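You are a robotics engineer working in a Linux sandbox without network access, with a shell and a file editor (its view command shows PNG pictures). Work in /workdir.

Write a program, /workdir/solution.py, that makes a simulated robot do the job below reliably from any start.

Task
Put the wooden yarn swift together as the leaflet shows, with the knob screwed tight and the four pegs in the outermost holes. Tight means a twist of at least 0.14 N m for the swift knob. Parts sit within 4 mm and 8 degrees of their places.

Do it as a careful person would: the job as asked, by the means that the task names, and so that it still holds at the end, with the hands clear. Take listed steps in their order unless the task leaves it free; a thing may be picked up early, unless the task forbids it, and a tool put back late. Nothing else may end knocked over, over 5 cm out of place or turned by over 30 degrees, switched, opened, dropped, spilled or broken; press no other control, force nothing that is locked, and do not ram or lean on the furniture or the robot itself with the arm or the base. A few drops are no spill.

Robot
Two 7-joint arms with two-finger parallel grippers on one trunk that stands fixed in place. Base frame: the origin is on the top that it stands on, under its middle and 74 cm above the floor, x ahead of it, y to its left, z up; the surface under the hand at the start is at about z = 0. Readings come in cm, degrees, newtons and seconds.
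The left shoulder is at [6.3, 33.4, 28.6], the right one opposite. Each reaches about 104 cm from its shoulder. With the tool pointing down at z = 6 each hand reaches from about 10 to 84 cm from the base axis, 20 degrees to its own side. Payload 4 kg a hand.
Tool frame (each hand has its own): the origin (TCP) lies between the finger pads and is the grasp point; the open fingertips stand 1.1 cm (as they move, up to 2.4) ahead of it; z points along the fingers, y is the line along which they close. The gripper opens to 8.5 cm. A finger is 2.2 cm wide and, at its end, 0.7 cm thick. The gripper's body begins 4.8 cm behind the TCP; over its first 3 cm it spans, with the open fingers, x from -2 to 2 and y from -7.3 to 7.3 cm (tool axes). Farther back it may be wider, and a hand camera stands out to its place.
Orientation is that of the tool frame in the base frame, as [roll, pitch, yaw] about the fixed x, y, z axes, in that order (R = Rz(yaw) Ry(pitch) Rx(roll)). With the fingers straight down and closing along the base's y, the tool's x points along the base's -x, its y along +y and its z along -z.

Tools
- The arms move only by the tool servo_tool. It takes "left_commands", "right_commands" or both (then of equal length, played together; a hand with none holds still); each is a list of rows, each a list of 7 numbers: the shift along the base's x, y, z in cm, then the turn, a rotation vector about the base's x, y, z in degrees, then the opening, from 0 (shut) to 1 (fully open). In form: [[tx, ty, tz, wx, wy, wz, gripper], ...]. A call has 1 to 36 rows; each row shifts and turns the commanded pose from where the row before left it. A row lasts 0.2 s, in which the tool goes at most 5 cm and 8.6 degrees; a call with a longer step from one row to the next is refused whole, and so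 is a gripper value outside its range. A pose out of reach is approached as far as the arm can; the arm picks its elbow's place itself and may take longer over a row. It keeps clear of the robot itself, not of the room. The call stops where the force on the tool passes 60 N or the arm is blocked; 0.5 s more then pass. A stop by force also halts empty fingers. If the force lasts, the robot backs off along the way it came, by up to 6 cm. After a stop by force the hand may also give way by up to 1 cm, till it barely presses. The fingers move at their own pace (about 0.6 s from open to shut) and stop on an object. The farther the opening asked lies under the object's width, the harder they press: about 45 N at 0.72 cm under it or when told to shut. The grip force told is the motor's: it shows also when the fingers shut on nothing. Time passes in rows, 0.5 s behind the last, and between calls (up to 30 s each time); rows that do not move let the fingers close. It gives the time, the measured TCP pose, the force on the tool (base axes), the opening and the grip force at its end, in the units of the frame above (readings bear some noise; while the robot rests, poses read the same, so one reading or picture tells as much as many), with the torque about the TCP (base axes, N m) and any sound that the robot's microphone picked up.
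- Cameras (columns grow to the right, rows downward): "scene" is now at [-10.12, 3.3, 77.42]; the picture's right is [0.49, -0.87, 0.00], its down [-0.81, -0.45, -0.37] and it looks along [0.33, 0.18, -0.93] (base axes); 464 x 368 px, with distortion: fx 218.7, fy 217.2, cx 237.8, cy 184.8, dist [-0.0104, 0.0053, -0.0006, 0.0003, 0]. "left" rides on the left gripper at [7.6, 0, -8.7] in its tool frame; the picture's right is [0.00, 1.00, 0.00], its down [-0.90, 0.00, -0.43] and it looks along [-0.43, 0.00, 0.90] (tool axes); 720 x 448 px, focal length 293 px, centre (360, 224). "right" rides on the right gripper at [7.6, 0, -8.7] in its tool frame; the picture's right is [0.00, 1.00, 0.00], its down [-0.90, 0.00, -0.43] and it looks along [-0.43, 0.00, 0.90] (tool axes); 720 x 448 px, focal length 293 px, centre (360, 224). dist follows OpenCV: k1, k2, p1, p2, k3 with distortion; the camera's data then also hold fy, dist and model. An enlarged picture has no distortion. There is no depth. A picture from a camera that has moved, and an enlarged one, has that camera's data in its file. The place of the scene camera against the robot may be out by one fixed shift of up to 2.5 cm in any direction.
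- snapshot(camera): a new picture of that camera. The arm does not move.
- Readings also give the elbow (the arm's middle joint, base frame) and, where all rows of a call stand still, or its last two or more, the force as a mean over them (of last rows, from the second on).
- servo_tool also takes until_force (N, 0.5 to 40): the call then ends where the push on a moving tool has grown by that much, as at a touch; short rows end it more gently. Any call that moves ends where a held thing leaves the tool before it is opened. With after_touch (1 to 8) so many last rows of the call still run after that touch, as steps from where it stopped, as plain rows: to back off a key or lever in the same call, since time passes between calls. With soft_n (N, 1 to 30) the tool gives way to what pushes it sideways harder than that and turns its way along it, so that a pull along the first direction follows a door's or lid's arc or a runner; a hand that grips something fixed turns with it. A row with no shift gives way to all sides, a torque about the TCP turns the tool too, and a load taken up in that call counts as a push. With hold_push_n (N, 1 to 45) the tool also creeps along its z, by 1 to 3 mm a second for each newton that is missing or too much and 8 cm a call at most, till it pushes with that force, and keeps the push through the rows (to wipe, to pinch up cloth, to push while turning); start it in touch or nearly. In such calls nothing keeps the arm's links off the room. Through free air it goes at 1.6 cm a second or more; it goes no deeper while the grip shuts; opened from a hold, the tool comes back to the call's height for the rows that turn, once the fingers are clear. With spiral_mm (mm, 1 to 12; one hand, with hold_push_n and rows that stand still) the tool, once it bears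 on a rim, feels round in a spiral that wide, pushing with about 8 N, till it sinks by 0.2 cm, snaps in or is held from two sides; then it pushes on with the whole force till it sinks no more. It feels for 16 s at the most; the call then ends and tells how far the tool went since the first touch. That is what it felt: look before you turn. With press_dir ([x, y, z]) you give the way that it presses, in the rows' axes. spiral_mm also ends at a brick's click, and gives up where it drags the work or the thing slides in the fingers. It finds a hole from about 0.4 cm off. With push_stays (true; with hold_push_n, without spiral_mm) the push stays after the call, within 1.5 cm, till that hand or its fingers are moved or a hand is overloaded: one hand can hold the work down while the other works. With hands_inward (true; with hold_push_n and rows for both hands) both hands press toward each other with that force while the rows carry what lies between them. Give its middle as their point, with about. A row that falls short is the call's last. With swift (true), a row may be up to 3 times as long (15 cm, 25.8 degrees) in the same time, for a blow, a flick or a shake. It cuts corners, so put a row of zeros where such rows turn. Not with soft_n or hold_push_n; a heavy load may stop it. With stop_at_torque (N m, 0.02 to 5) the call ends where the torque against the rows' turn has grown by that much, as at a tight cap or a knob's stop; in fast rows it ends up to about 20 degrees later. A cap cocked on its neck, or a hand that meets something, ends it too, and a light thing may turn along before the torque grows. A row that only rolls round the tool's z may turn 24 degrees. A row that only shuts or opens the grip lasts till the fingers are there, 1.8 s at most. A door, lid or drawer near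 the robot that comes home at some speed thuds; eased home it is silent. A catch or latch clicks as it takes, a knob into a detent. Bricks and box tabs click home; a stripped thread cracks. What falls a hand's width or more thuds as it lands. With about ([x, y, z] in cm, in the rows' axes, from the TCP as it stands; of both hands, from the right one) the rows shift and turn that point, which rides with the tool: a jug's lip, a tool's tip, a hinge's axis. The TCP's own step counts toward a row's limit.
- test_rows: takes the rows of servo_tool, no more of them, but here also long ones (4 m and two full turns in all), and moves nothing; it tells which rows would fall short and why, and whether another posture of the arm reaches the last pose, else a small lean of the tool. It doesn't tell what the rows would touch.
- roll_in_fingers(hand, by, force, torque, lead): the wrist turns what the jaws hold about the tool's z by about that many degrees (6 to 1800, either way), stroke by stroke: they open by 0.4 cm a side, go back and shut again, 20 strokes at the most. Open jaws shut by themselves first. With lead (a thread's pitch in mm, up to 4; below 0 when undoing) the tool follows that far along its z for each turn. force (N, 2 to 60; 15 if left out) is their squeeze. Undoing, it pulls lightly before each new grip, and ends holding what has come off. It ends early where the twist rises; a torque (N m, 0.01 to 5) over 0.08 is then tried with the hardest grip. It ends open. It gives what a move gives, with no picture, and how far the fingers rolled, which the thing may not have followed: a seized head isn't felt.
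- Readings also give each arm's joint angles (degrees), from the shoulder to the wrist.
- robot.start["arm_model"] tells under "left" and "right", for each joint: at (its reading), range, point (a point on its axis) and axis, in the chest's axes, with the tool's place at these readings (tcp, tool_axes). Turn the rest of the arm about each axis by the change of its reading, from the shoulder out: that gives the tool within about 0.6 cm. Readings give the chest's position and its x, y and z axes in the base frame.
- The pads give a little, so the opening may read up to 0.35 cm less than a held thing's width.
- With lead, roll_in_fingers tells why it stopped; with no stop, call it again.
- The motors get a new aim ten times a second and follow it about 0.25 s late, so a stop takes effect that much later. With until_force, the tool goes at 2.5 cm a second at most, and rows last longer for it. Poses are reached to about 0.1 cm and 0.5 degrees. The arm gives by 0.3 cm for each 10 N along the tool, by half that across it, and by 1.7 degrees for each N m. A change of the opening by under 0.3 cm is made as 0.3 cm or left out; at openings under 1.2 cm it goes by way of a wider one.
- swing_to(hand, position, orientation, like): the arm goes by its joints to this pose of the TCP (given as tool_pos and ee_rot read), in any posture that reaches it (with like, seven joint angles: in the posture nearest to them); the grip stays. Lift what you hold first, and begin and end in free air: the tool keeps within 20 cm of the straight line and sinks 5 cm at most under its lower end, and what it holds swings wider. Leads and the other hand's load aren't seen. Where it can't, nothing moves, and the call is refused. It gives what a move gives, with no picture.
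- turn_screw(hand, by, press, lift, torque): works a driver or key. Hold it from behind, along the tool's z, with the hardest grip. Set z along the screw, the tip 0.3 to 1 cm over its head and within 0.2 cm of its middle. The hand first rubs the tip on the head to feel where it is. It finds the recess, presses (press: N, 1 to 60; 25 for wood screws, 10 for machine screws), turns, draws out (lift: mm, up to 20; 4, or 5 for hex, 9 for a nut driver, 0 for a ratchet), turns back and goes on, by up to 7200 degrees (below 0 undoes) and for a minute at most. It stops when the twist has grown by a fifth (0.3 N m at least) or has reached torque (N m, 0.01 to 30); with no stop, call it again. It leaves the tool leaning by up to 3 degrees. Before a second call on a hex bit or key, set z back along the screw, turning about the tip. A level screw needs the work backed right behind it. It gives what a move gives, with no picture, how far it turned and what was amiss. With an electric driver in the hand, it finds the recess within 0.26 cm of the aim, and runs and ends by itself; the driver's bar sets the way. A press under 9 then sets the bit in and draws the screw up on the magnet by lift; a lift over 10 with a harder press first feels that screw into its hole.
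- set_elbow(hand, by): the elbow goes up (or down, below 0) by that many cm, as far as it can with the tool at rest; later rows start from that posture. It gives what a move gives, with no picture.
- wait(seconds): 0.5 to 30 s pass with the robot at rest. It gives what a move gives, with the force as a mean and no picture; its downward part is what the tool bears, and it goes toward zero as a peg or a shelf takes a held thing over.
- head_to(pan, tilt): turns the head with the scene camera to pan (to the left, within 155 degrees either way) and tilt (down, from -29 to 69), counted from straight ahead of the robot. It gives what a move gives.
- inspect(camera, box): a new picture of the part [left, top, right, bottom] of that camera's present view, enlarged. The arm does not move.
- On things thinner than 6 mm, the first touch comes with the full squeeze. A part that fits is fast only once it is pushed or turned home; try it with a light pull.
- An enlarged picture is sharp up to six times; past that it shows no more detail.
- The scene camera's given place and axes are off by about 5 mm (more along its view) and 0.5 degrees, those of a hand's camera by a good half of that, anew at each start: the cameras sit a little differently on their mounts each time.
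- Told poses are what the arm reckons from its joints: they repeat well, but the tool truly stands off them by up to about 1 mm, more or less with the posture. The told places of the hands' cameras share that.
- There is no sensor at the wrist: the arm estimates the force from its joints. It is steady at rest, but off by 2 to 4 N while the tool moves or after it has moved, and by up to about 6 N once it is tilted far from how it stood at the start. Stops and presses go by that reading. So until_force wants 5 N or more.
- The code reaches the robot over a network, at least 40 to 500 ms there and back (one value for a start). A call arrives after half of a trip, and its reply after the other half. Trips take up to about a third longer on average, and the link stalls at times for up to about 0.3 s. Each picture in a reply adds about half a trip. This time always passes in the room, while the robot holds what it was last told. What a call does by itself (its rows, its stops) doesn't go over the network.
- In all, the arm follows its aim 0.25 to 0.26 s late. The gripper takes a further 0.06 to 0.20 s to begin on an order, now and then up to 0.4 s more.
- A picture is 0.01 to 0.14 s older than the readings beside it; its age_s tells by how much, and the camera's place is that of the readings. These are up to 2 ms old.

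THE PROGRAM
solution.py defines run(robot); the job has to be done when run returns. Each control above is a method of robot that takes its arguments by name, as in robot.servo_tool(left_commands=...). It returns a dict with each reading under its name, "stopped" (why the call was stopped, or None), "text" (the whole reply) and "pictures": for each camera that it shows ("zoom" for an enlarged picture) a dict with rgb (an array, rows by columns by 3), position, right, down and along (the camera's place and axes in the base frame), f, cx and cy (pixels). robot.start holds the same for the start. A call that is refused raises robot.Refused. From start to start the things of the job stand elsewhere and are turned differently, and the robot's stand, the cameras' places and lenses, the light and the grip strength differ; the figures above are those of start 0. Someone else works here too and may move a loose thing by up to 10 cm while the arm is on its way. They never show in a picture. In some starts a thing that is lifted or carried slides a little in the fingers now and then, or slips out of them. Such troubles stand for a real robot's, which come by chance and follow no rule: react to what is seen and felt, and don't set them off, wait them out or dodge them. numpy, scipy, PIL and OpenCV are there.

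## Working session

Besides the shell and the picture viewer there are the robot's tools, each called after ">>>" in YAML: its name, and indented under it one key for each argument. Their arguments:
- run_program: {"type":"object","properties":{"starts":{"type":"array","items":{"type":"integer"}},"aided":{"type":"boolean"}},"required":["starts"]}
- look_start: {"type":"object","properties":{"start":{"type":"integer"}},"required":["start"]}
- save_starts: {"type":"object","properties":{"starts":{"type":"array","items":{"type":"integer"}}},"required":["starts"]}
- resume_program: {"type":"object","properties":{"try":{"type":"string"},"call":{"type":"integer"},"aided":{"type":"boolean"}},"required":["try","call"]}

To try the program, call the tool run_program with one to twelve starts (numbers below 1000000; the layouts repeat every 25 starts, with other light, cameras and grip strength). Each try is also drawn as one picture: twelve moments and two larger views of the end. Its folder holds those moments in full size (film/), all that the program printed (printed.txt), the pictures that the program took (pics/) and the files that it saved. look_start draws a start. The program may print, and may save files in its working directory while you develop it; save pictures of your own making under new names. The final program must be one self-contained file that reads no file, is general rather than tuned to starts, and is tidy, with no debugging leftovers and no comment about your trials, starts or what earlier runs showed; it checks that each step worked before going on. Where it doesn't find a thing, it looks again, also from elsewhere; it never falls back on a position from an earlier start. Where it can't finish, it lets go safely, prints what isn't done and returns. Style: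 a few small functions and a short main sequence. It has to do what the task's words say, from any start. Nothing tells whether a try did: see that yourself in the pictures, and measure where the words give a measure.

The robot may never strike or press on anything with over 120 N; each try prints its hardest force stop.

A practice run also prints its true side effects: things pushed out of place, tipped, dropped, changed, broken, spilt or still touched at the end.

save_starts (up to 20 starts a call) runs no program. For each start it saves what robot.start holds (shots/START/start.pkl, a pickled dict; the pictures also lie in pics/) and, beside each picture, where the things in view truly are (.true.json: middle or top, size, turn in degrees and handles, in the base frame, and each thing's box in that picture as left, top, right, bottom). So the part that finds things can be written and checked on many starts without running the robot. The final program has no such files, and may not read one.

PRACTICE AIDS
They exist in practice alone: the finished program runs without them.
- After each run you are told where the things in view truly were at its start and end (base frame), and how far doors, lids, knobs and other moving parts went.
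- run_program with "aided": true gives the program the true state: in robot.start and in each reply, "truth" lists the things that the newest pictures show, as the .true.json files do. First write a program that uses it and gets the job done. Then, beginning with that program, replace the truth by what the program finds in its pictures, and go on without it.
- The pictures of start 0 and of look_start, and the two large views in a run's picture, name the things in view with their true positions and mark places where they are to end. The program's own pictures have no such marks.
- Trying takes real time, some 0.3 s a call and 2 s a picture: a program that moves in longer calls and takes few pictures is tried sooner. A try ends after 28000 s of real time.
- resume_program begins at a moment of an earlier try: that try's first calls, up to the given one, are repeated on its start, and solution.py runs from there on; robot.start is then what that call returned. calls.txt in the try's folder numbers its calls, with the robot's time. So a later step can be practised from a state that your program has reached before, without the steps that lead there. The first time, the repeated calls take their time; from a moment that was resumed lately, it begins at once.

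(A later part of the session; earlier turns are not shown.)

View /workdir/runs/058_start703/film.png

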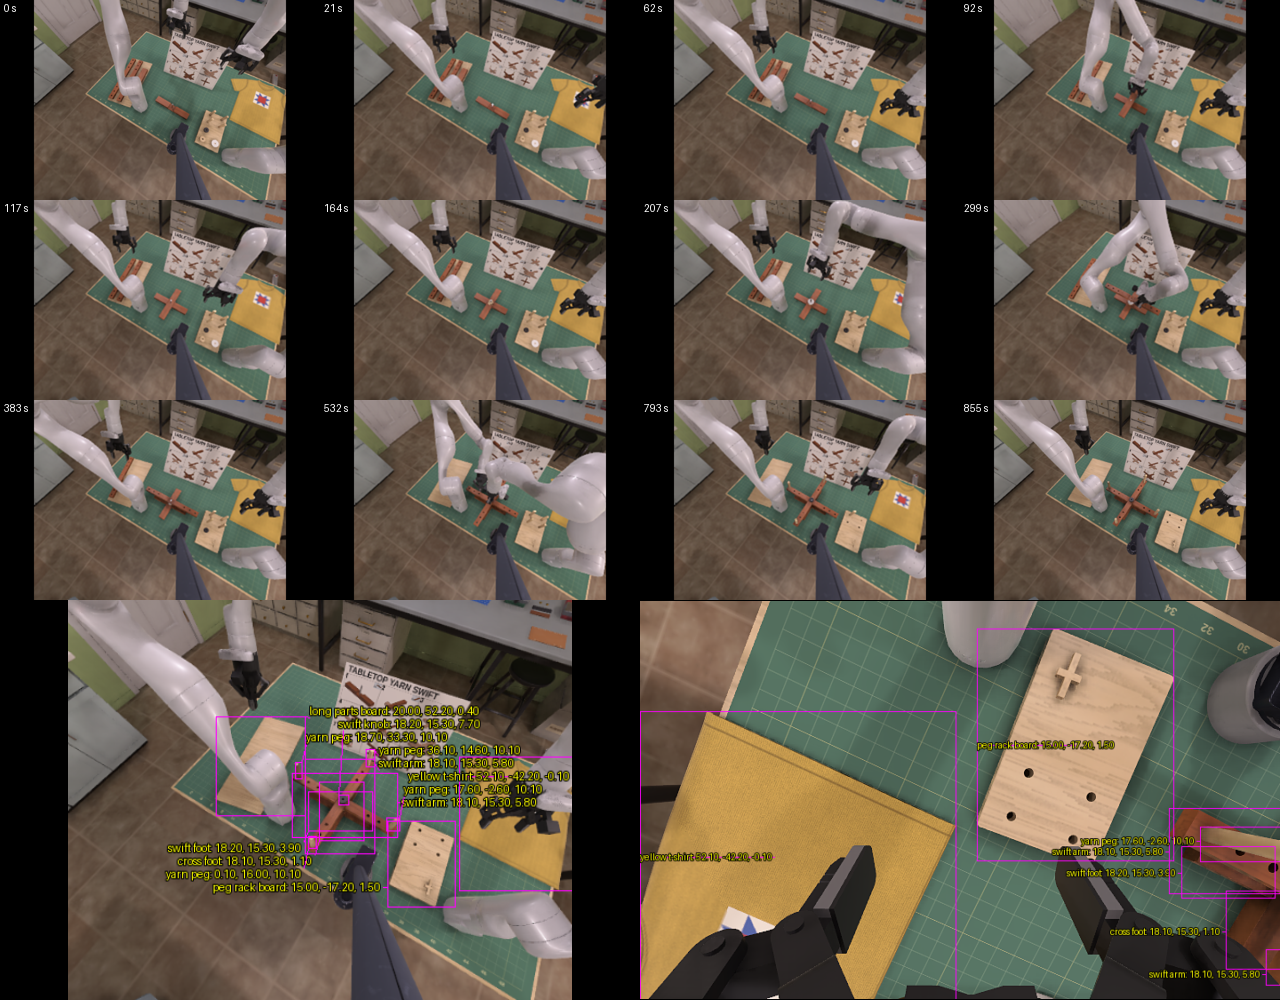

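View /workdir/runs/058_start719/film.png

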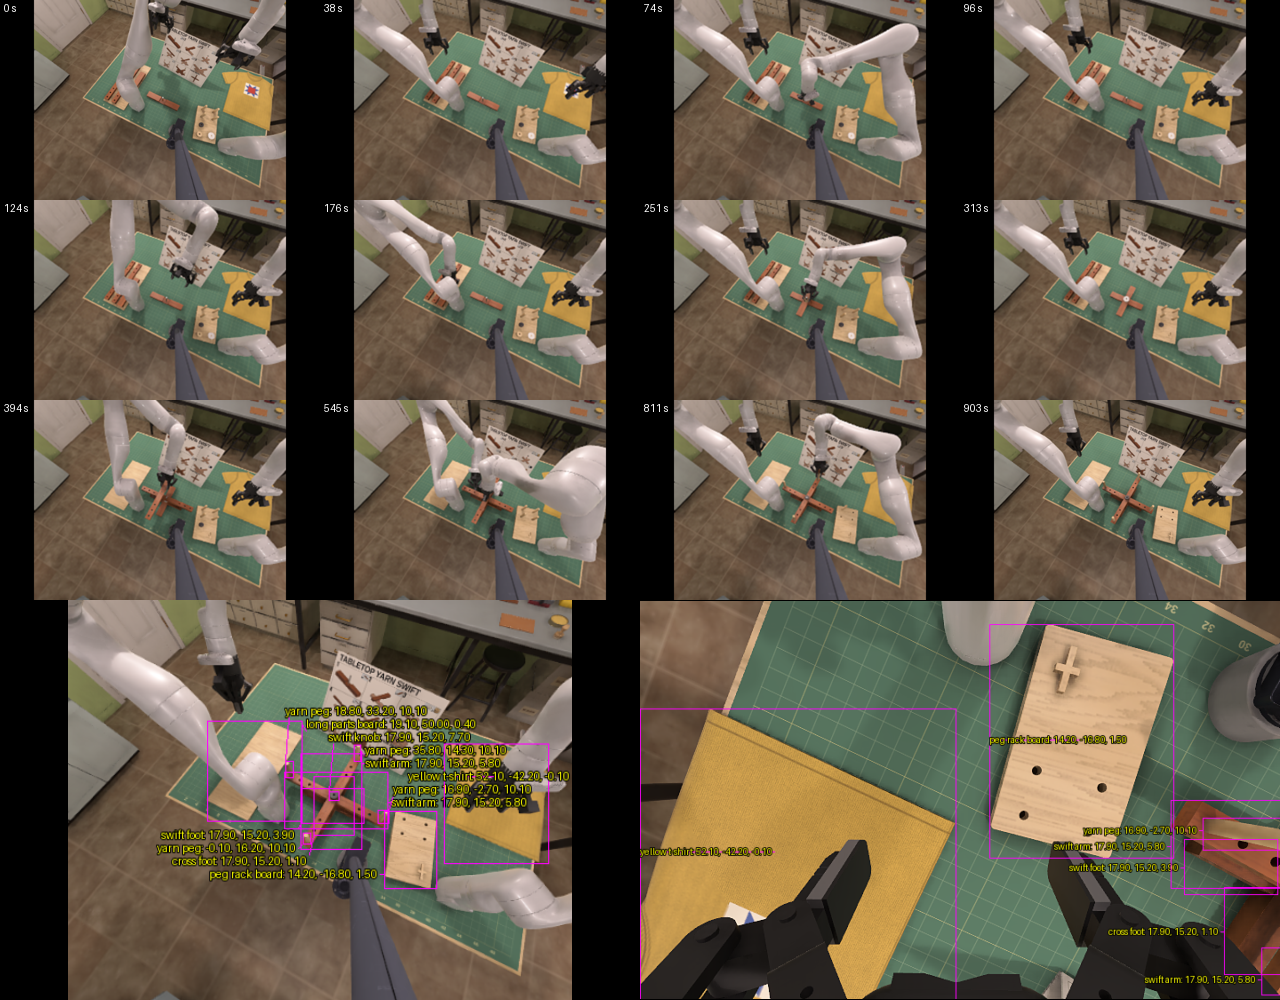

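```bash
cd /workdir; cp solution.py final_v2.py; sed -n 1,460p solution.py
```

```text
"""Puts the tabletop yarn swift together.  Lengths are in cm, angles in degrees, all in the base frame."""
import re
from contextlib import contextmanager, suppress
from dataclasses import dataclass
from functools import lru_cache
from itertools import product

import cv2
import numpy as np
from scipy.ndimage import grey_erosion
from scipy.optimize import least_squares
from scipy.spatial.transform import Rotation

UP = np.array([0., 0., 1.])


class Trouble(Exception):
    """A step did not go as it should."""


def toward(heading):
    return np.array([np.cos(np.radians(heading)), np.sin(np.radians(heading)), 0.])


def bearing(vector):
    return np.degrees(np.arctan2(vector[1], vector[0]))


def wrap(angle, period=360):
    return (angle + period / 2) % period - period / 2


def at_height(point, z):
    return np.array([point[0], point[1], z], float)


def turn(rotvec):
    return Rotation.from_rotvec(rotvec, degrees=True).as_matrix()


def attitude(heading, lean):
    """The tool pointing down, its wrist leaning toward the heading and its camera on the far side."""
    return turn([0, 0, heading]) @ turn([0, lean, 0]) @ np.diag([-1., 1., -1.])


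@dataclass
class Pose:
    at: np.ndarray
    axes: np.ndarray

    def place(self, points):
        return self.at + np.asarray(points, float) @ self.axes.T

    def local(self, points):
        return (np.asarray(points, float) - self.at) @ self.axes

    def __matmul__(self, other):
        return Pose(self.place(other.at), self.axes @ other.axes)

    def inverse(self):
        return Pose(self.local(np.zeros(3)), self.axes.T)

    def shifted(self, by):
        return Pose(self.at + by, self.axes)

    def turned(self, rotvec):
        """Turned about its own axes."""
        return Pose(self.at, self.axes @ turn(rotvec))

    @property
    def yaw(self):
        return bearing(self.axes[:, 0])

    @property
    def tilt(self):
        return np.degrees(np.arccos(np.clip(self.axes[2, 2], -1, 1)))


def spin_between(start, end):
    return Rotation.from_matrix(end.axes @ start.axes.T).as_rotvec(degrees=True)


def level(at, yaw=0.):
    return Pose(np.array(at, float), turn([0, 0, yaw]))


# ---------------------------------------------------------------- pictures

CAMERA = Pose(np.array([7.64, 0, -8.7]), turn([0, -25.47, 0]) @ turn([0, 0, 90]))

OPEN_FINGER = np.array([(0, 448), (0, 405), (70, 360), (130, 355), (228, 266), (258, 266), (264, 320), (222, 405),
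                        (232, 440), (285, 420), (360, 420), (360, 448)])


class View:
    """A hand camera's picture; `mount` corrects the told place and axes, `cast` the colours."""

    def __init__(self, picture, mount, cast):
        self.tint = np.float32(tint(picture) - cast)
        self.f, self.middle = picture['f'], np.array([picture['cx'], picture['cy']])
        axes = Rotation.from_matrix(np.column_stack([picture[k] for k in ('right', 'down', 'along')])).as_matrix()
        self.told = Pose(np.array(picture['position']), axes)
        self.remount(mount)

    def remount(self, mount):
        self.eye, self.axes = self.told.place(mount[:3]), self.told.axes @ turn(mount[3:])

    def without_fingers(self):
        """Blanks the wide-open fingers in a whole picture."""
        for outline in (OPEN_FINGER, OPEN_FINGER * [-1, 1] + [720, 0]):
            cv2.fillPoly(self.tint, [np.int32(outline)], (np.nan,) * 3)
        return self

    def pixel(self, points):
        d = (np.asarray(points, float) - self.eye) @ self.axes
        return self.middle + self.f * d[..., :2] / np.maximum(d[..., 2:], 1e-3)

    def on_level(self, pixels, z):
        xy = (np.asarray(pixels, float) - self.middle) / self.f
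        ray = np.concatenate([xy, np.ones_like(xy[..., :1])], -1) @ self.axes.T
        return self.eye + ray * (z - self.eye[2]) / ray[..., 2:]

    def colours(self, points):
        """The colours at a 2-D array of points; NaN outside the picture."""
        return self.sample(self.pixel(points))

    def sample(self, pixels):
        return cv2.remap(self.tint, np.float32(pixels), None, cv2.INTER_LINEAR, borderValue=(np.nan,) * 3)


def grid(centre, half, step):
    """A level square of points round the centre, indexed [x, y]."""
    ticks = np.arange(-round(half / step), round(half / step) + 1) * step
    x, y = np.meshgrid(ticks, ticks, indexing='ij')
    return np.asarray(centre, float) + np.stack([x, y, 0 * x], -1)


def tint(picture):
    """Each pixel's lightness, redness and yellowness, as logarithms."""
    r, g, b = np.moveaxis(np.asarray(picture['rgb'], np.float32) + 8, -1, 0)
    return np.log(np.dstack([(r + g + b) / 3, r / g, g / b]))


def colour_cast(pictures):
    """What to take off the tints so that the green mat gets its known colour."""
    tints = np.concatenate([tint(p)[::4, ::4].reshape(-1, 3) for p in pictures])
    return np.median(tints[tints[:, 1] < -.1], 0) - [0, -.35, .17]


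def looks(tints, colour):
    light, red, yellow = np.moveaxis(tints, -1, 0)
    grey = (np.abs(red) < .2) & (yellow < .12)
    return {'any': np.isfinite(light),
            'green': red < -.18,
            'red': red > .28,
            'tan': (red > -.15) & (red < .28) & (yellow > .1) & (yellow < .55) & (light > -.6),
            'white': grey & (light > -.15),
            'black': grey & (light < .3)}[colour]


def mat_matches(first, second, step=.08, patch=18, reach=12):
    """Pairs of pixels in two views that show the same spot of the mat."""
    points = grid(at_height((first.eye + second.eye) / 2, 0), 26, step)
    flats = [view.colours(points) for view in (first, second)]
    green = np.uint8(looks(flats[0], 'green') & looks(flats[1], 'green'))
    clear = cv2.morphologyEx(green, cv2.MORPH_CLOSE, np.ones((5, 5)))
    clear = cv2.erode(clear, np.ones((2 * (patch + reach) + 1,) * 2), borderValue=0)
    a, b = (np.nan_to_num(flat[..., 0]) for flat in flats)
    a, b = (cv2.GaussianBlur(m, None, 1.) - cv2.GaussianBlur(m, None, 5.) for m in (a, b))
    pairs = []
    for i, j in np.argwhere(clear[::25, ::25]) * 25:
        wide = patch + reach
        score = cv2.matchTemplate(b[i - wide:i + wide + 1, j - wide:j + wide + 1],
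                                  a[i - patch:i + patch + 1, j - patch:j + patch + 1], cv2.TM_CCOEFF_NORMED)
        u, v = np.unravel_index(score.argmax(), score.shape)
        if score[u, v] > .6 and 0 < u < 2 * reach and 0 < v < 2 * reach:
            shift = [u - reach + summit(*score[u - 1:u + 2, v]), v - reach + summit(*score[u, v - 1:v + 2]), 0]
            pairs.append([first.pixel(points[i, j]), second.pixel(points[i, j] + step * np.array(shift))])
    return np.reshape(pairs, (-1, 2, 2))


def summit(before, peak, after):
    """Where a parabola through three evenly spaced values peaks, counted from the middle one."""
    return (after - before) / np.maximum(2 * (2 * peak - before - after), 1e-6)


def calibrate(views):
    """The mount correction that makes the mat's pattern agree between the views."""
    matches = [(a, b, mat_matches(a, b)) for i, a in enumerate(views) for b in views[:i]]

    def misfit(mount):
        for view in views:
            view.remount(mount)
        gaps = [(a.on_level(p[:, 0], 0) - b.on_level(p[:, 1], 0))[:, :2].ravel() for a, b, p in matches]
        return np.concatenate(gaps + [.1 * mount])

    fit = least_squares(misfit, np.zeros(6), loss='soft_l1', f_scale=.05)
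    misfit(fit.x)
    return fit.x


# ---------------------------------------------------------------- the parts' shapes


def line(start, end, spacing=.4):
    """Points along a straight edge, each followed by the edge's direction."""
    start, end = np.array(start, float), np.array(end, float)
    length = np.linalg.norm(end - start)
    points = np.linspace(start, end, max(3, int(length / spacing)))
    return np.hstack([points, np.tile((end - start) / length, (len(points), 1))])


def arc(radius, z, x=0., middle=0., spread=180.):
    count = max(4, int(spread / 180 * (20 + 16 * radius)))
    a = np.radians(middle + spread * ((2 * np.arange(count) + 1) / count - 1))
    return np.column_stack([x + radius * np.cos(a), radius * np.sin(a), z + 0 * a, -np.sin(a), np.cos(a), 0 * a])


@dataclass(eq=False)
class Bar:
    """A notched bar along x; the origin is the middle of its underside."""
    name: str
    length: float
    width: float
    height: float
    bores: tuple
    notch_up: bool
    colour = 'red'

    def edges(self, eye):
        a, b, notch = self.length / 2, self.width / 2, self.width / 2 + .5
        found = []
        for side in (-1, 1):
            z = 0 if side * eye[1] > b else self.height
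            gap = notch if self.notch_up == (z > 0) else .1
            found += [line([end * gap, side * b, z], [end * (a - .2), side * b, z], .3) for end in (-1, 1)]
            z = 0 if side * eye[0] > a else self.height
            found.append(line([side * a, .2 - b, z], [side * a, b - .2, z], .15))
        return np.vstack(found + [self.bore_edge(*bore) for bore in self.bores])

    def bore_edge(self, x, radius):
        return arc(radius, self.height / 2 if self.notch_up and x == 0 else self.height, x)

    def skin(self):
        return np.vstack([line([.4 - self.length / 2, y, self.height], [self.length / 2 - .4, y, self.height])[:, :3]
                          for y in (.7 - self.width / 2, self.width / 2 - .7)])

    def notch(self):
        """The upper edges of a notch that faces up."""
        b = self.width / 2
        return np.vstack([line([x, .2 - b, self.height], [x, b - .2, self.height], .15) for x in (-b, b)])

    def bulk(self):
        a, b = self.length / 2, self.width / 2
        return np.vstack([line([-a, y, self.height], [a, y, self.height], 1)[:, :3] for y in (-b, 0, b)])


@dataclass(eq=False)
class Round:
    """A turned part about z, with a bore through it or a thinner tenon under it; the origin is at its bottom."""
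    name: str
    width: float
    height: float
    colour: str
    bore: float = 0.
    tenon: float = 0.
    tenon_width: float = 0.
    chamfer: float = 0.

    def edges(self, eye, per_flank=10):
        radius, low, high = self.width / 2, self.tenon, self.height - self.chamfer
        facing, away = bearing(eye), np.hypot(*eye[:2])
        spread = np.degrees(np.arccos(radius / away)) if away > radius else 0
        found = []
        if self.chamfer and eye[2] > high:
            found.append(arc(radius - self.chamfer, self.height))
        for z, open_to_view in ((high, eye[2] > high), (low, eye[2] < low and not self.tenon)):
            if open_to_view and not self.chamfer:
                found += [arc(radius, z)] + ([arc(self.bore, z)] if self.bore else [])
            elif spread > 30 and not open_to_view:
                found.append(arc(radius, z, middle=facing, spread=spread))
        flanks = [(radius, low, high)] if spread > 50 and high - low > 1 else []
        if self.tenon_width and away > 1.1 * abs(eye[2] - low):
            flanks.append((self.tenon_width / 2, 0, low - .2))
            found.append(arc(self.tenon_width / 2, .1, middle=facing, spread=60))
        for reach, low, high in flanks:
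            rims = [reach * toward(facing + side * spread) for side in (-1, 1)]
            spacing = max(.2, (high - low) / per_flank)
            found += [line(rim + (low + .2) * UP, rim + (high - .2) * UP, spacing) for rim in rims]
        return np.vstack(found)

    def skin(self):
        return arc((self.width / 2 + self.bore) / 2, self.height)[:, :3]

    def bulk(self):
        return np.vstack([arc(self.width / 2, z)[::4, :3] for z in np.arange(self.height, 0, -1)])


class Lying:
    """A turned part on its side; the origin is under its middle and x points to its top."""

    def __init__(self, part):
        self.part, self.name, self.colour = part, 'fallen ' + part.name, part.colour
        self.length, self.width, self.height = part.height, part.width, part.width
        self.frame = Pose(np.array([-part.height / 2, 0, part.width / 2]), turn([0, 90, 0]))

    def edges(self, eye):
        edges = self.part.edges(self.frame.local(eye), 40)
        return np.hstack([self.frame.place(edges[:, :3]), edges[:, 3:] @ self.frame.axes.T])

    def skin(self):
        return line([-.3 * self.length, 0, self.height], [.4 * self.length, 0, self.height])[:, :3]


class Leaflet:
    """The standing leaflet, seen by its front bottom edge; the origin is that edge's middle and x points into it."""
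    name, colour = 'leaflet', 'white'
    length, width, height, slope = 19.3, 42., 0., .36

    def edges(self, eye):
        return line([0, -self.width / 2, 0], [0, self.width / 2, 0])

    def skin(self):
        return np.vstack([line([x, -self.width / 2, 0], [x, self.width / 2, 0])[:, :3] for x in (.5, 1.)])

LEAFLET = Leaflet()
BORE, PEG_REACH = .46, 18.
ARM_BORES = ((0, BORE),) + tuple((side * x, .52) for side in (-1, 1) for x in (10., 14., PEG_REACH))
FOOT = Bar('swift foot', 26., 4.4, 2.2, (), True)
CROSS_FOOT = Bar('cross foot', 26., 4.4, 2.2, ((0, BORE),), False)
LOWER_ARM = Bar('lower arm', 40., 3.4, 1.8, ARM_BORES, True)
UPPER_ARM = Bar('upper arm', 40., 3.4, 1.8, ARM_BORES, False)
COLLAR = Round('collar', 3.56, 2.2, 'tan', bore=.44)
WASHER = Round('washer', 4.4, .5, 'white', bore=.44)
KNOB = Round('knob', 2.98, 1.8, 'black', bore=.4, tenon=.5, tenon_width=2.)
STUD = Round('stud', .8, 7.8, 'any', tenon=6.5, chamfer=.1)
PEG_HOLE = Round('peg hole', 1.04, 0., 'any')
PEG = Round('peg', 1.6, 10.1, 'tan', tenon=1.6, tenon_width=1., chamfer=.2)
UPTURNED_KNOB = Round('upturned knob', 2.98, 1.3, 'black', bore=1.)
LYING_COLLAR, LYING_KNOB, LYING_PEG = Lying(COLLAR), Lying(KNOB), Lying(PEG)
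FALLEN = {COLLAR: [LYING_COLLAR], KNOB: [UPTURNED_KNOB, LYING_KNOB], PEG: [LYING_PEG]}


# ---------------------------------------------------------------- finding and measuring

SURE = .45


def edge_field(image, blur=.8):
    """How clearly and which way each spot of an image is an edge, as a complex number with the angle doubled."""
    gx, gy = np.gradient(cv2.GaussianBlur(image, None, blur) * blur, axis=(0, 1))
    return np.nan_to_num((gx + 1j * gy) ** 2).sum(-1) / (np.nan_to_num(gx ** 2 + gy ** 2).sum(-1) + .01 ** 2)

@lru_cache(4)
def edge_picture(view, blur):
    field = edge_field(view.tint, blur)
    return np.float32(np.dstack([field.real, field.imag]))


def stamp(image, points, weights, step):
    """The weighted mean of the image over a pattern of points, for each place of the pattern."""
    cells = np.rint(points[:, :2] / step).astype(int)
    half = np.abs(cells).max(0)
    kernel = np.zeros(2 * half + 1, np.float32)
    np.add.at(kernel, tuple((cells + half).T), weights / len(points))
    return cv2.filter2D(np.float32(image), -1, kernel, borderType=cv2.BORDER_CONSTANT)


def search(part, views, centre, half, stances, count=1, taken=()):
    """The best places, as (score, pose), where the part's outline and colour show in the views.

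    The stances are the heights and attitudes to try, given as poses over the base frame's origin;
    circles that are taken, given as (middle, radius), are left out.
    """
    step = .1 if isinstance(part, Round) else .2
    height, top, which = None, -1., 0
    for index, stance in enumerate(stances):
        edges = part.edges(stance.local(stance.place(part.height / 2 * UP) + 40 * UP))
        points, along = stance.place(edges[:, :3]), edges[:, 3:] @ stance.axes.T
        z = round(np.median(points[:, 2]), 1)
        if z != height:
            flats = [view.colours(grid(at_height(centre, z), half, step)) for view in views]
            seen = np.maximum(sum(np.isfinite(flat[..., 0]) for flat in flats), min(2, len(views)))
            field, coloured = sum(map(edge_field, flats)) / seen, sum(looks(flat, part.colour) for flat in flats) / seen
            height = z
        across = -np.exp(2j * np.arctan2(along[:, 1], along[:, 0]))
        score = stamp(field.real, points, across.real, step) + stamp(field.imag, points, across.imag, step)
        score *= stamp(coloured, stance.place(part.skin()), 1., step)
        which, top = np.where(score > top, index, which), np.maximum(score, top)
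    spots, found = grid(at_height(centre, 0), half, step), []
    for at, radius in taken:
        top[np.linalg.norm(spots[..., :2] - at[:2], axis=-1) < radius] = -1
    for _ in range(count):
        cell = np.unravel_index(top.argmax(), top.shape)
        pose = stances[which[cell]].shifted(spots[cell])
        found.append((top[cell], pose))
        near = np.abs(pose.local(spots))[..., :2] < [getattr(part, 'length', 2 * part.width) / 2, part.width]
        top[near.all(-1)] = -1
    return found


def trace(part, view, pose, reach):
    """For each edge point, the strongest edge across it in the picture: (point, pixel, normal, cm per pixel)."""
    edges = part.edges(pose.local(view.eye))
    points = pose.place(edges[:, :3])
    pixels = view.pixel(points)
    tangent = view.pixel(pose.place(edges[:, :3] + .01 * edges[:, 3:])) - pixels
    normal = tangent[:, ::-1] * [1, -1] / (np.linalg.norm(tangent, axis=1, keepdims=True) + 1e-9)
    scale = (points - view.eye) @ view.axes[:, 2] / view.f
    stride = np.maximum(reach / scale, 1.5) / 8
    probes = pixels[:, None] + (stride[:, None] * np.arange(-10, 11))[..., None] * normal[:, None]
    profile = sum(view.sample(probes + k * normal[:, None, ::-1] * [1, -1]) for k in (-1, 0, 1)) / 3
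    profile *= (.4, 2., 1.) if part.colour == 'red' else (1., 1., .7)
    strength = np.linalg.norm(profile[:, 4:] - profile[:, :-4], axis=-1)
    inside = np.isfinite(strength).all(1) & (scale > 0)
    strength = np.nan_to_num(strength)
    peak = strength.argmax(1)
    rows, mid = np.arange(len(peak)), np.clip(peak, 1, 15)
    offset = stride * (mid - 8 + np.clip(summit(*(strength[rows, mid + k] for k in (-1, 0, 1))), -1, 1))
    good = inside & (peak == mid) & (strength[rows, mid] > .025)
    return [m[good] for m in (edges[:, :3], pixels + offset[:, None] * normal, normal, scale)], inside.sum()


def nudged(part, pose, by):
    """The pose after three shifts and three turns in the part's own axes, the turns about the middle of its top."""
    pivot = part.height * UP
    return pose @ Pose(by[:3] + pivot - turn(by[3:]) @ pivot, turn(by[3:]))


def measure(part, views, guess, slack, start=np.zeros(6)):
    """Fits the part's edges to the views; returns its pose and the share of the edges in view that agree.

    The slack tells how far each shift and turn may take the pose from the guess.
    """
    def misses(by):
        pose = nudged(part, guess, by * slack)
        return np.concatenate([((view.pixel(pose.place(points)) - pixels) * normal).sum(1) * scale
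                               for view, ((points, pixels, normal, scale), _) in zip(views, traces)])

    by = start / slack
    for reach in np.minimum([.3, .15, .1, .06], part.width / 7):
        traces = [trace(part, view, nudged(part, guess, by * slack), reach) for view in views]
        miss = misses(by)
        slope = np.column_stack([(misses(by + .01 * e) - miss) / .01 for e in np.eye(6)])
        noise = 1.2 * np.concatenate([scale for (_, _, _, scale), _ in traces])
        change = np.zeros(6)
        for _ in range(8):
            weighted = slope.T / (1 + (4 * (miss + slope @ change) / reach) ** 2) / noise ** 2
            change = -np.linalg.solve(weighted @ slope + np.eye(6), weighted @ miss + by)
        by = by + change
    agreeing = np.sum(np.abs(misses(by)) < .06)
    return nudged(part, guess, by * slack), agreeing / max(20, sum(total for _, total in traces))


def edge_scores(part, edges, view, guess, nudges=np.zeros((1, 6))):
    """How well edges of the part lie on those of the picture, for each nudge of the guess."""
    pivot = part.height * UP
    pixels = view.pixel(guess.place(edges[:, :3]))
    along = (view.pixel(guess.place(edges[:, :3] + .01 * edges[:, 3:])) - pixels) @ [1, 1j]
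    shown = np.isfinite(view.sample(pixels[None])[0, :, 0])
```

```bash
cd /workdir; sed -n 460,900p solution.py
```

```text
    shown = np.isfinite(view.sample(pixels[None])[0, :, 0])
    if shown.sum() < 10:
        return np.zeros(len(nudges))
    points = (edges[shown, :3] - pivot) @ turn(nudges[:, 3:]).transpose(0, 2, 1) + pivot + nudges[:, None, :3]
    blur = round(max(.8, .035 * view.f / np.linalg.norm(guess.place(pivot) - view.eye)), 1)
    found = cv2.remap(edge_picture(view, blur), np.float32(view.pixel(guess.place(points))), None, cv2.INTER_LINEAR)
    across = np.exp(-2j * np.angle(along[shown]))
    return (found[..., 0] @ across.real + found[..., 1] @ across.imag) / shown.sum()


def share_of(colour, views, points):
    """How many of the points that are in view show that colour."""
    tints = np.concatenate([view.colours(points[None]) for view in views])
    return looks(tints, colour).sum() / max(1, looks(tints, 'any').sum())


def refind(part, views, guess, slack):
    """Measures a part that should be within three times the slack of the guess; returns (score, pose)."""
    def scores(pose, *nudges):
        return np.mean([edge_scores(part, part.edges(pose.local(v.eye)), v, pose, *nudges) for v in views], 0)

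    shown = [view for view in views if share_of('any', [view], guess.place(part.skin()))]
    views = shown if len(shown) > 1 else views
    slack = np.multiply(slack, [1, 1, 1, 1, 1, 5 if part in (LYING_COLLAR, LYING_KNOB) else 1])
    loose = slack >= [.2, .2, .2, 1, 1, 1]
    nudges = np.random.default_rng(0).normal(0, 1.5, (1500 * min(loose.sum(), 4) ** 2, 6)) * slack * loose
    merit = np.concatenate([scores(guess, nudges[k:k + 750]) for k in range(0, len(nudges), 750)])
    nudges, starts = nudges[np.argsort(-merit)], [np.zeros(6)]
    while len(nudges) and len(starts) < 6:
        starts.append(nudges[0])
        nudges = nudges[np.linalg.norm((nudges - nudges[0]) / slack, axis=1) > .7]
    fits = [measure(part, views, guess, slack, start) for start in starts]
    fits = [((share + scores(pose)[0]) / 2, pose) for pose, share in fits]
    mat = [share_of('green', views, pose.place(part.skin())) * (part.colour != 'any') for _, pose in fits]
    score, pose = fits[np.argmax([fit[0] - share for fit, share in zip(fits, mat)])]
    return score, pose


def confirm(part, views, guess, slack):
    """Like refind; but as a bar's outline also fits the mat's lines, no mat may show in its top or at its ends."""
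    score, pose = refind(part, views, guess, slack)
    if isinstance(part, Bar):
        skin, end = part.skin(), part.length / 2 - 1.3
        stretches = skin, skin[skin[:, 0] > end], skin[skin[:, 0] < -end]
        score *= 1 - max(share_of('green', views, pose.place(points)) for points in stretches)
    return score, pose


def sight(part, view, guess, slack, on_stud=False):
    """The pose of a part that must be near the guess; a bar's sides fit anywhere along it, so its bore has to show."""
    score, pose = confirm(part, [view], guess, slack)
    if isinstance(part, Bar) and part.bores and not on_stud:
        score = min(score, edge_scores(part, part.bore_edge(*part.bores[0]), view, pose)[0] + .1)
    if score < SURE:
        raise Trouble(f'the {part.name} is not where it was expected')
    return pose


def hub_shows(views, hub, body):
    """Whether the knob's brass hub, which may glare, stands out at some points against its black body at others."""
    hub, body = (np.vstack([view.colours(points[None])[0] for view in views]) for points in (hub, body))
    if min(looks(hub, 'any').sum(), looks(body, 'any').sum()) == 0:
        return False
    hub, body = np.nanmedian(hub, 0), np.nanmedian(body, 0)
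    return not looks(hub, 'green') and (hub - body) @ [.6, 0, 1] > .2


def right_way_round(part, views, pose):
    """Whether a bar's notch, or the knob's brass hub, shows on the side where that pose has it."""
    if isinstance(part, Bar):
        return (np.mean([edge_scores(part, part.notch(), view, pose) for view in views]) > .25) == part.notch_up
    if part is LYING_KNOB:
        hub, body = (pose.place(line([x, -.6, z], [x, .6, z], .1)[:, :3]) for x, z in ((-.7, 2.3), (.25, 2.9)))
        return hub_shows(views, hub, body) and share_of('black', views, body) > .5
    if part in (KNOB, UPTURNED_KNOB):
        upturned = hub_shows(views, pose.place(arc(.7, 1.8)[:, :3]), pose.place(arc(1.25, 1.55)[:, :3]))
        return upturned == (part is UPTURNED_KNOB)
    return True


# ---------------------------------------------------------------- the hands


def tool(at, heading, lean):
    return Pose(np.array(at, float), attitude(heading, lean))

SEAM = 100.  # the heading that the wrist cannot turn across


def heading_of(pose):
    return (bearing(pose.axes[:, 1]) - 90 - SEAM) % 360 + SEAM - 360

WRIST, FOLDED = 31., 25.  # the wrist lies this far behind the TCP, and comes this near to the shoulder at best
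SHOULDER = {'left': np.array([6., 33.4, 28.6]), 'right': np.array([6., -33.4, 28.6])}
POSTURE = {'left': [-60, 35, -55, 105, 35, 75, 150], 'right': [10, 35, -50, 105, 25, 70, 140]}
UNFOLD = {'left': tool([30, 42, 36], 25, 15), 'right': tool([26, -25, 34], 30, 15)}
REST = {'left': tool([28, 56, 22], 25, 22), 'right': tool([27, -26, 22], 25, 20)}
SURVEY = {'left': [tool([26, 50, 24], 20, 22), tool([29, 40, 18], 55, 22),
                   tool([27, 20, 22], -10, 22), tool([27, 16, 15], -45, 25)],
          'right': [tool([22, -12, 25], 45, 20), tool([27, -3, 24], -10, 15),
                    tool([27, 7, 24], 90, 10), tool([27, 13, 15], 30, 25)]}


class Hand:
    """One arm with its gripper and camera.

    `pose` is where the next rows count from; `load` is the part in the fingers and `held` its pose in the tool's frame.
    """

    def __init__(self, robot, side):
        self.robot, self.side, self.reply = robot, side, robot.start
        self.pose, self.opening = self.measured(), 8.5
        self.mount, self.cast = np.zeros(6), np.zeros(3)
        self.load = self.held = None
        self.clear_height = 15.5

    def ask(self, control, **arguments):
        try:
            return getattr(self.robot, control)(**arguments)
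        except self.robot.Refused as refusal:
            raise Trouble(f'{self.side} hand: {refusal}') from None

    def call(self, control, **arguments):
        """Runs a control that moves the hand; tells why it stopped, if it did."""
        self.reply = self.ask(control, **arguments)
        return self.reply['stopped'] or ''

    def reading(self, name):
        return np.array(self.reply[f'{self.side}_{name}'], float)

    def measured(self):
        angles = self.reading('ee_rot')
        return Pose(self.reading('tool_pos'), Rotation.from_euler('xyz', angles, degrees=True).as_matrix())

    def rows(self, path, step, swivel):
        rows = []
        for start, end in zip([self.pose, *path], path):
            shift, spin = end.at - start.at, spin_between(start, end)
            count = int(np.ceil(max(np.linalg.norm(shift) / step, np.linalg.norm(spin) / swivel, 1e-6)))
            rows += [[*map(float, shift / count), *map(float, spin / count), min(self.opening / 8.5, 1.)]] * count
        return rows

    def reaches(self, *path):
        if np.linalg.norm(path[-1].place([0, 0, -WRIST]) - SHOULDER[self.side]) < FOLDED:
            return False
        text = self.ask('test_rows', **{self.side + '_commands': self.rows(path, 99, 99)})['text']
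        return 'short' not in text

    def move(self, *path, step=4., touch=None):
        """Goes through the poses; with `touch` it stops at that force and tells whether it did."""
        rows = self.rows(path, step, 8.)
        for first in range(0, len(rows), 36):
            stopped = self.call('servo_tool', **{self.side + '_commands': rows[first:first + 36]},
                                **({'until_force': touch} if touch else {}))
            if self.load and ('left the tool' in stopped or self.reading('width') < .4):
                self.load, stopped = None, f'the {self.load.name} slipped out'
            if 'as much as was asked' in stopped:
                self.follow(rows[:first + int(re.search(r'row (\d+)', stopped)[1])])
                return True
            if stopped or any('out of reach' in key for key in self.reply):
                self.pose = self.measured()
                raise Trouble(f'{self.side} hand: ' + (stopped or 'out of reach'))
        aimed, got = path[-1], self.measured()  # half of the miss is made good by the next move; the rest is chance
        self.pose = Pose((aimed.at + got.at) / 2, turn(spin_between(aimed, got) / 2) @ aimed.axes)
        return False

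    def follow(self, rows):
        """Books rows that a touch cut short: the commanded pose lies on the last one's line, level with the tool."""
        for row in np.array(rows):
            self.pose = Pose(self.pose.at + row[:3], turn(row[3:6]) @ self.pose.axes)
        way = row[:3] / (np.linalg.norm(row[:3]) + 1e-9)
        self.pose = self.pose.shifted(way * (way @ (self.measured().at - self.pose.at)))

    def route(self, *path):
        """The way up, across and down to the last of the poses."""
        high = [Pose(at_height(p.at, max(p.at[2], self.clear_height)), p.axes) for p in (self.pose, *path)]
        way = high[:1]
        for start, end in zip(high, high[1:]):
            spin = heading_of(end) - heading_of(start)
            if abs(spin) > 150:
                way.append(Pose((start.at + end.at) / 2, turn(spin / 2 * UP) @ start.axes))
            way.append(end)
        return way + [path[-1]]

    def travel(self, *path):
        self.move(*self.route(*path))

    def tool_for(self, pose):
        """The tool's pose that puts the load at that pose."""
        return pose @ self.held.inverse()

    def carry(self, *path, **how):
        return self.move(*map(self.tool_for, path), **how)

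    def load_pose(self):
        return self.measured() @ self.held

    def swing(self, goal):
        """Goes to a pose in the arm's most comfortable posture."""
        angles = Rotation.from_matrix(goal.axes).as_euler('xyz', degrees=True)
        self.call('swing_to', hand=self.side, position=goal.at.tolist(), orientation=angles.tolist(),
                  like=POSTURE[self.side])
        self.pose = self.measured()

    def go(self, goal):
        """Travels with empty fingers; an arm too twisted to get there is first swung round high up."""
        if not self.reaches(*self.route(goal)):
            self.move(Pose(at_height(self.pose.at, 34), self.pose.axes))
            self.swing(UNFOLD[self.side])
        self.travel(goal)

    def rest(self):
        self.go(REST[self.side])
        self.swing(REST[self.side])

    def grip(self, opening):
        self.opening = float(np.clip(opening, 0, 8.5))
        self.move(self.pose)
        return float(self.reading('width'))

    def take_hold(self, part, pose):
        """Books the part at that pose as gripped: shut jaws centre it and bring it square to themselves."""
        held = self.measured().inverse() @ pose
        square = turn(np.degrees(np.cross(held.axes[:, 1], [0, np.sign(held.axes[1, 1]), 0])) * (part is not FOOT))
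        self.load, self.held = part, Pose(square @ held.at * [1, 0, 1], square @ held.axes)

    def release(self):
        """Opens a little and draws the fingers up and back, off the part."""
        self.load = None
        self.grip(self.reading('width') + 1.8)
        self.move(self.pose.shifted(4 * at_height(-self.pose.axes[:, 2], 1)), step=2)

    def look(self, at=None, times=1.7):
        """A picture, enlarged round a point if one is given."""
        if at is None:
            reply = self.ask('snapshot', camera=self.side)
        else:
            ray, half = (self.pose @ CAMERA).local(at), np.array([360, 224]) / times
            aim = np.clip(293 * ray[:2] / ray[2] + [360, 224], half, [720, 448] - half)
            reply = self.ask('inspect', camera=self.side, box=[int(v) for v in (*(aim - half), *(aim + half))])
        return View(reply['pictures'][self.side if at is None else 'zoom'], self.mount, self.cast)

    def look_over(self, x, y, heading, count=2):
        """Two or three pictures from above a stretch of the mat, a little apart."""
        if self.pose.at[2] < self.clear_height - 1:
            self.travel(Pose(at_height(self.pose.at, self.clear_height), self.pose.axes))
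        self.opening, views = 8.5, []
        for shift in [[-1.5, -4, 0], [1.5, 4, 0], [-7, 5, 0]][:count]:
            (self.move if views else self.go)(tool(np.add([x, y, 23], shift), heading, 20))
            views.append(self.look().without_fingers())
        return views

    def survey(self):
        """Looks round from several places and checks the camera's colours and mount against the mat."""
        pictures = []
        for pose in SURVEY[self.side]:
            self.move(pose)
            pictures.append(self.ask('snapshot', camera=self.side)['pictures'][self.side])
        self.cast = colour_cast(pictures)
        views = [View(picture, self.mount, self.cast).without_fingers() for picture in pictures]
        self.mount = calibrate(views)
        return views


# ---------------------------------------------------------------- room to move

CARRY_HEIGHT = 12.
POSTS = (([6., 33.4], 5.), ([6., -33.4], 5.), ([0., 0.], 5.), ([4., 0.], 4.5))


def room(leaflet, points):
    """How far points are, sideways, from the robot's own posts and from the leaflet, whose face slopes back."""
    x, y, z = np.moveaxis(leaflet.local(points), -1, 0)
    before, beside = LEAFLET.slope * z - x, np.abs(y) - LEAFLET.width / 2 - 1
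    gap = np.hypot(np.maximum(before, 0), np.maximum(beside, 0)) + np.minimum(np.maximum(before, beside), 0)
    return np.min([gap] + [np.linalg.norm(points[..., :2] - at, axis=-1) - radius for at, radius in POSTS], 0)


def cheapest_way(toll, first, last):
    """The cells of a 3-D grid, from the first to the last, whose tolls and steps add up to the least."""
    steps = np.stack(np.meshgrid(*[[-1, 0, 1]] * 3, indexing='ij'), -1)
    cost = np.full(toll.shape, 1e9)
    cost[last] = 0
    for _ in range(150):
        cost = np.minimum(cost, toll + grey_erosion(cost, structure=-np.linalg.norm(steps, axis=-1), mode='nearest'))
    cells = [first]
    while cells[-1] != last:
        options = np.clip(cells[-1] + steps.reshape(-1, 3), 0, np.array(cost.shape) - 1)
        cells.append(tuple(min(options, key=lambda c: cost[tuple(c)] + np.linalg.norm(c - cells[-1]) * .99)))
    return cells


def plan_carry(bar, start, goal, leaflet):
    """Level poses that take a bar in the left hand from start to goal, clear of the posts and the leaflet."""
    axes = [np.arange(6., 42, 1.5), np.arange(0., 72, 1.5), np.arange(-120., 121, 6)]
    nodes = np.stack(np.meshgrid(*axes, indexing='ij'), -1)
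    heading = np.array([toward(yaw) for yaw in axes[2]])
    middle = nodes * [1, 1, 0] + CARRY_HEIGHT * UP
    gaps = [room(leaflet, middle + along * heading) for along in np.linspace(-1, 1, 15) * (bar.length / 2 - 1)]
    wrist = middle + 16.3 * heading + 31.6 * UP - SHOULDER['left']
    twist = nodes[..., 2] - np.degrees(np.arctan2(wrist[..., 1], wrist[..., 0]))
    spare = np.min([np.min(gaps, 0) - bar.width / 2 - .3,
                    np.linalg.norm(wrist, axis=-1) - FOLDED, (twist + 45) / 5], 0)
    ends = [tuple(np.abs(axis - v).argmin() for axis, v in zip(axes, [*p.at[:2], p.yaw])) for p in (start, goal)]
    cells = cheapest_way(np.maximum(0, 5 - spare) ** 2 / 3 + 300 * (spare < .5), *ends)
    way = np.array([[*start.at[:2], start.yaw]] + [nodes[c] for c in cells[1:-1]] + [[*goal.at[:2], goal.yaw]])
    way[1:-1] = (way[:-2] + way[1:-1] + way[2:]) / 3
    return [level([x, y, CARRY_HEIGHT], yaw) for x, y, yaw in way]


def clearance(pose, opening, points):
    """Roughly how far the gripper and its camera stay from the points."""
    x, y, z = pose.local(points).T
    thick = np.interp(z, [-8.5, -7.8, -2, -1], [4.5, 2, 2, 1.1])
    wide = np.interp(z, [-6.6, -2.1, 0, 2.4], opening * np.array([.12, .5, .5, .5]) + [6.4, 3.1, 1.3, .7])
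    camera = np.linalg.norm(points - pose.place(CAMERA.at), axis=1) - 4
    return min(np.max([np.abs(x) - thick, np.abs(y) - wide, z - 2.4], 0).min(), camera.min())


# ---------------------------------------------------------------- gripping and fitting

# How far a fit may shift (x, y, z) and turn (about x, y, z) a part from its guess.
FLAT = [.25, .25, .03, .1, .1, 1.5]
ASKEW = [.4, .4, .5, 2, 6, 1.5]
NEAR = [.5, .5, .03, .1, .1, 1.5]
SWIVEL = [.03, .03, .03, .1, .1, 2]
TIPPED = [.4, .4, .15, .1, 5, 2]
HELD = [.5, .08, .4, .3, 3, .3]
HELD_PEG = [.2, .08, .6, .3, 1.5, .3]


def tips_at(point, heading, lean):
    """The tool with the lowest corner of its fingertips at the point's height and its pads round that spot."""
    above = 2.3 * np.cos(np.radians(lean)) + 1.1 * abs(np.sin(np.radians(lean)))
    return tool(point + lean / 50 * toward(heading) + above * UP, heading, lean)


def headings(first, spread=90):
    return sorted(range(int(first) - spread, int(first) + spread + 1, 15), key=lambda heading: abs(heading - first))


def span(part):
    """The width between the fingers that hold it; the foot is held by its stud."""
    return STUD.width if part is FOOT else part.width


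def fitting_grips(part, pose):
    """The grips from which a part can be fitted, the best first, as (its pose turned to suit, the tool's pose)."""
    if isinstance(part, Lying):
        if pose.at[2] < .5 and pose.tilt < 3:
            pose = level(at_height(pose.at, 0), pose.yaw)
            yield pose, tips_at(pose.place([max(.7, part.length / 2 - 1), 0, .15]), pose.yaw, 50)
    elif part is FOOT:
        pose = level(pose.at, wrap(pose.yaw + 90, 180) - 90)
        for lean in 0, 15:
            yield from ((pose, tips_at(pose.at + 5.1 * UP, heading, lean)) for heading in headings(45))
    elif isinstance(part, Bar):
        for turned in sorted((pose, pose.turned([0, 0, 180])), key=lambda p: abs(p.yaw - 20)):
            if abs(turned.yaw) < 120:
                yield turned, tool(turned.place([3.8 + part.width / 4, 0, 0]) + 2.85 * UP, turned.yaw, 22)
    else:
        tips = {COLLAR: .25, WASHER: -.45 if pose.at[2] > 2.5 else .1, KNOB: .4, UPTURNED_KNOB: .15, PEG: 6.}[part]
        for lean in {KNOB: [0], UPTURNED_KNOB: [60], PEG: [22, 15]}.get(part, [37, 25, 15]):
            for heading in headings({KNOB: 10, UPTURNED_KNOB: -60}.get(part, 45), 120):
                yield pose.turned([0, 0, heading - pose.yaw]), tips_at(pose.at + tips * UP, heading, lean)


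def other_grips(part, pose):
    """Grips that only serve to lay a part elsewhere."""
    if isinstance(part, Lying):
        for roll, lean, along, about in product((0, 15, -15), (0, 20, -20, 35, 55), (0, .3, -.25), (0, 180)):
            tips = pose.place([along * part.length, 0, part.width / 2 - .65])
            yield pose, Pose(tips, turn(roll * pose.axes[:, 0])) @ tips_at(np.zeros(3), pose.yaw + about, lean)
    elif part in (COLLAR, WASHER, KNOB, UPTURNED_KNOB):
        for lean in 0, 15, 25, 37, -15, 55:
            for heading in headings(10, 180):
                yield pose.turned([0, 0, heading - pose.yaw]), tips_at(pose.at + .2 * UP, heading, lean)


def peck(hand, goal, tries=30):
    """Lowers the load gently to the goal; where it catches, it is lifted a little and tried beside that spot."""
    for k in range(tries):
        aim = goal.shifted(.035 * np.sqrt(k) * toward(137.5 * k))
        if k:
            hand.carry(Pose(at_height(aim.at, hand.load_pose().at[2] + .3), aim.axes))
        if not hand.carry(aim, step=.1, touch=5):
            return True
    return False


def set_down(hand, pose):
    hand.carry(pose.shifted((2.2 if hand.load is PEG else 1) * UP), step=2)
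    if hand.load is PEG:
        peck(hand, pose.shifted(.2 * UP))
    else:
        hand.carry(pose.shifted(-.1 * UP), step=.2, touch=10)
    hand.release()


def line_up(hand, mark, pose, height, aside):
    """Holds the load beside the mark it goes to and measures both in one picture; returns it and the mark's pose."""
    aim, slack = pose.shifted(height * UP + aside), HELD_PEG if hand.load is PEG else HELD
    for _ in range(2):
        hand.carry(aim)
        view = hand.look((hand.load_pose().place(hand.load.height / 2 * UP) + pose.place(mark.height * UP)) / 2)
        hand.held = hand.measured().inverse() @ sight(hand.load, view, hand.load_pose(), slack)
        if np.linalg.norm((hand.load_pose().at - aim.at)[:2]) < .3:
            break
    return view, level(at_height(sight(mark, view, pose, [.4, .4, .02, .1, .1, .1]).at, pose.at[2]), pose.yaw)


def lower_on_stud(hand, base, seat):
    """Lowers the load over the stud that stands on the base; tells whether it came down to the seat's height."""
    recess = hand.load.height / 2 * (hand.load in MATE)
    for z in 1.5, .4 - recess:
        hand.carry(base.shifted((STUD.height + z) * UP), step=1.5)
    if peck(hand, base.shifted(max(STUD.height - 1.6 - recess, seat + .1) * UP)):
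        if not hand.carry(base.shifted(min(seat + 2.6, hand.load_pose().at[2]) * UP), step=.3, touch=8):
            hand.carry(base.shifted((seat - .1) * UP), step=.15, touch=8)
    return hand.load_pose().at[2] < seat + .7


def push_in_peg(hand, aim):
    """Tells whether the peg went home at the aim; one that misses tips the loose arm and meets its stop early."""
    for z in 1., .35:
        hand.carry(aim.shifted(z * UP), step=1)
    hand.carry(aim.shifted(-2.4 * UP), step=.12, touch=5)
    home = hand.load_pose().at[2] < aim.at[2] - 2.1
    hand.carry(aim.shifted((-PEG.tenon if home else 1.5) * UP), step=.3 if home else .5)
    return home


def spot(part, views, heights, askew=False, fitted=()):
    """The poses in which the views show such a part resting at one of the heights, the surest first."""
    yaws = [0] if isinstance(part, Round) else range(-90, 90, 2) if isinstance(part, Bar) else range(-180, 180, 5)
    stances = [level([0, 0, z], yaw) for z in heights for yaw in yaws]
    eye = np.mean([view.eye for view in views], 0)
    taken = [(at, 1.5) for at in fitted] + [(at, radius + 2) for at, radius in POSTS] + [BEHIND_MAST]
    proposals = search(part, views, eye, 28, stances, 3 if isinstance(part, Bar) else 6, taken)
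    found = []
    for guess in [guess for score, guess in proposals if score > max(.15, .6 * proposals[0][0])]:
```

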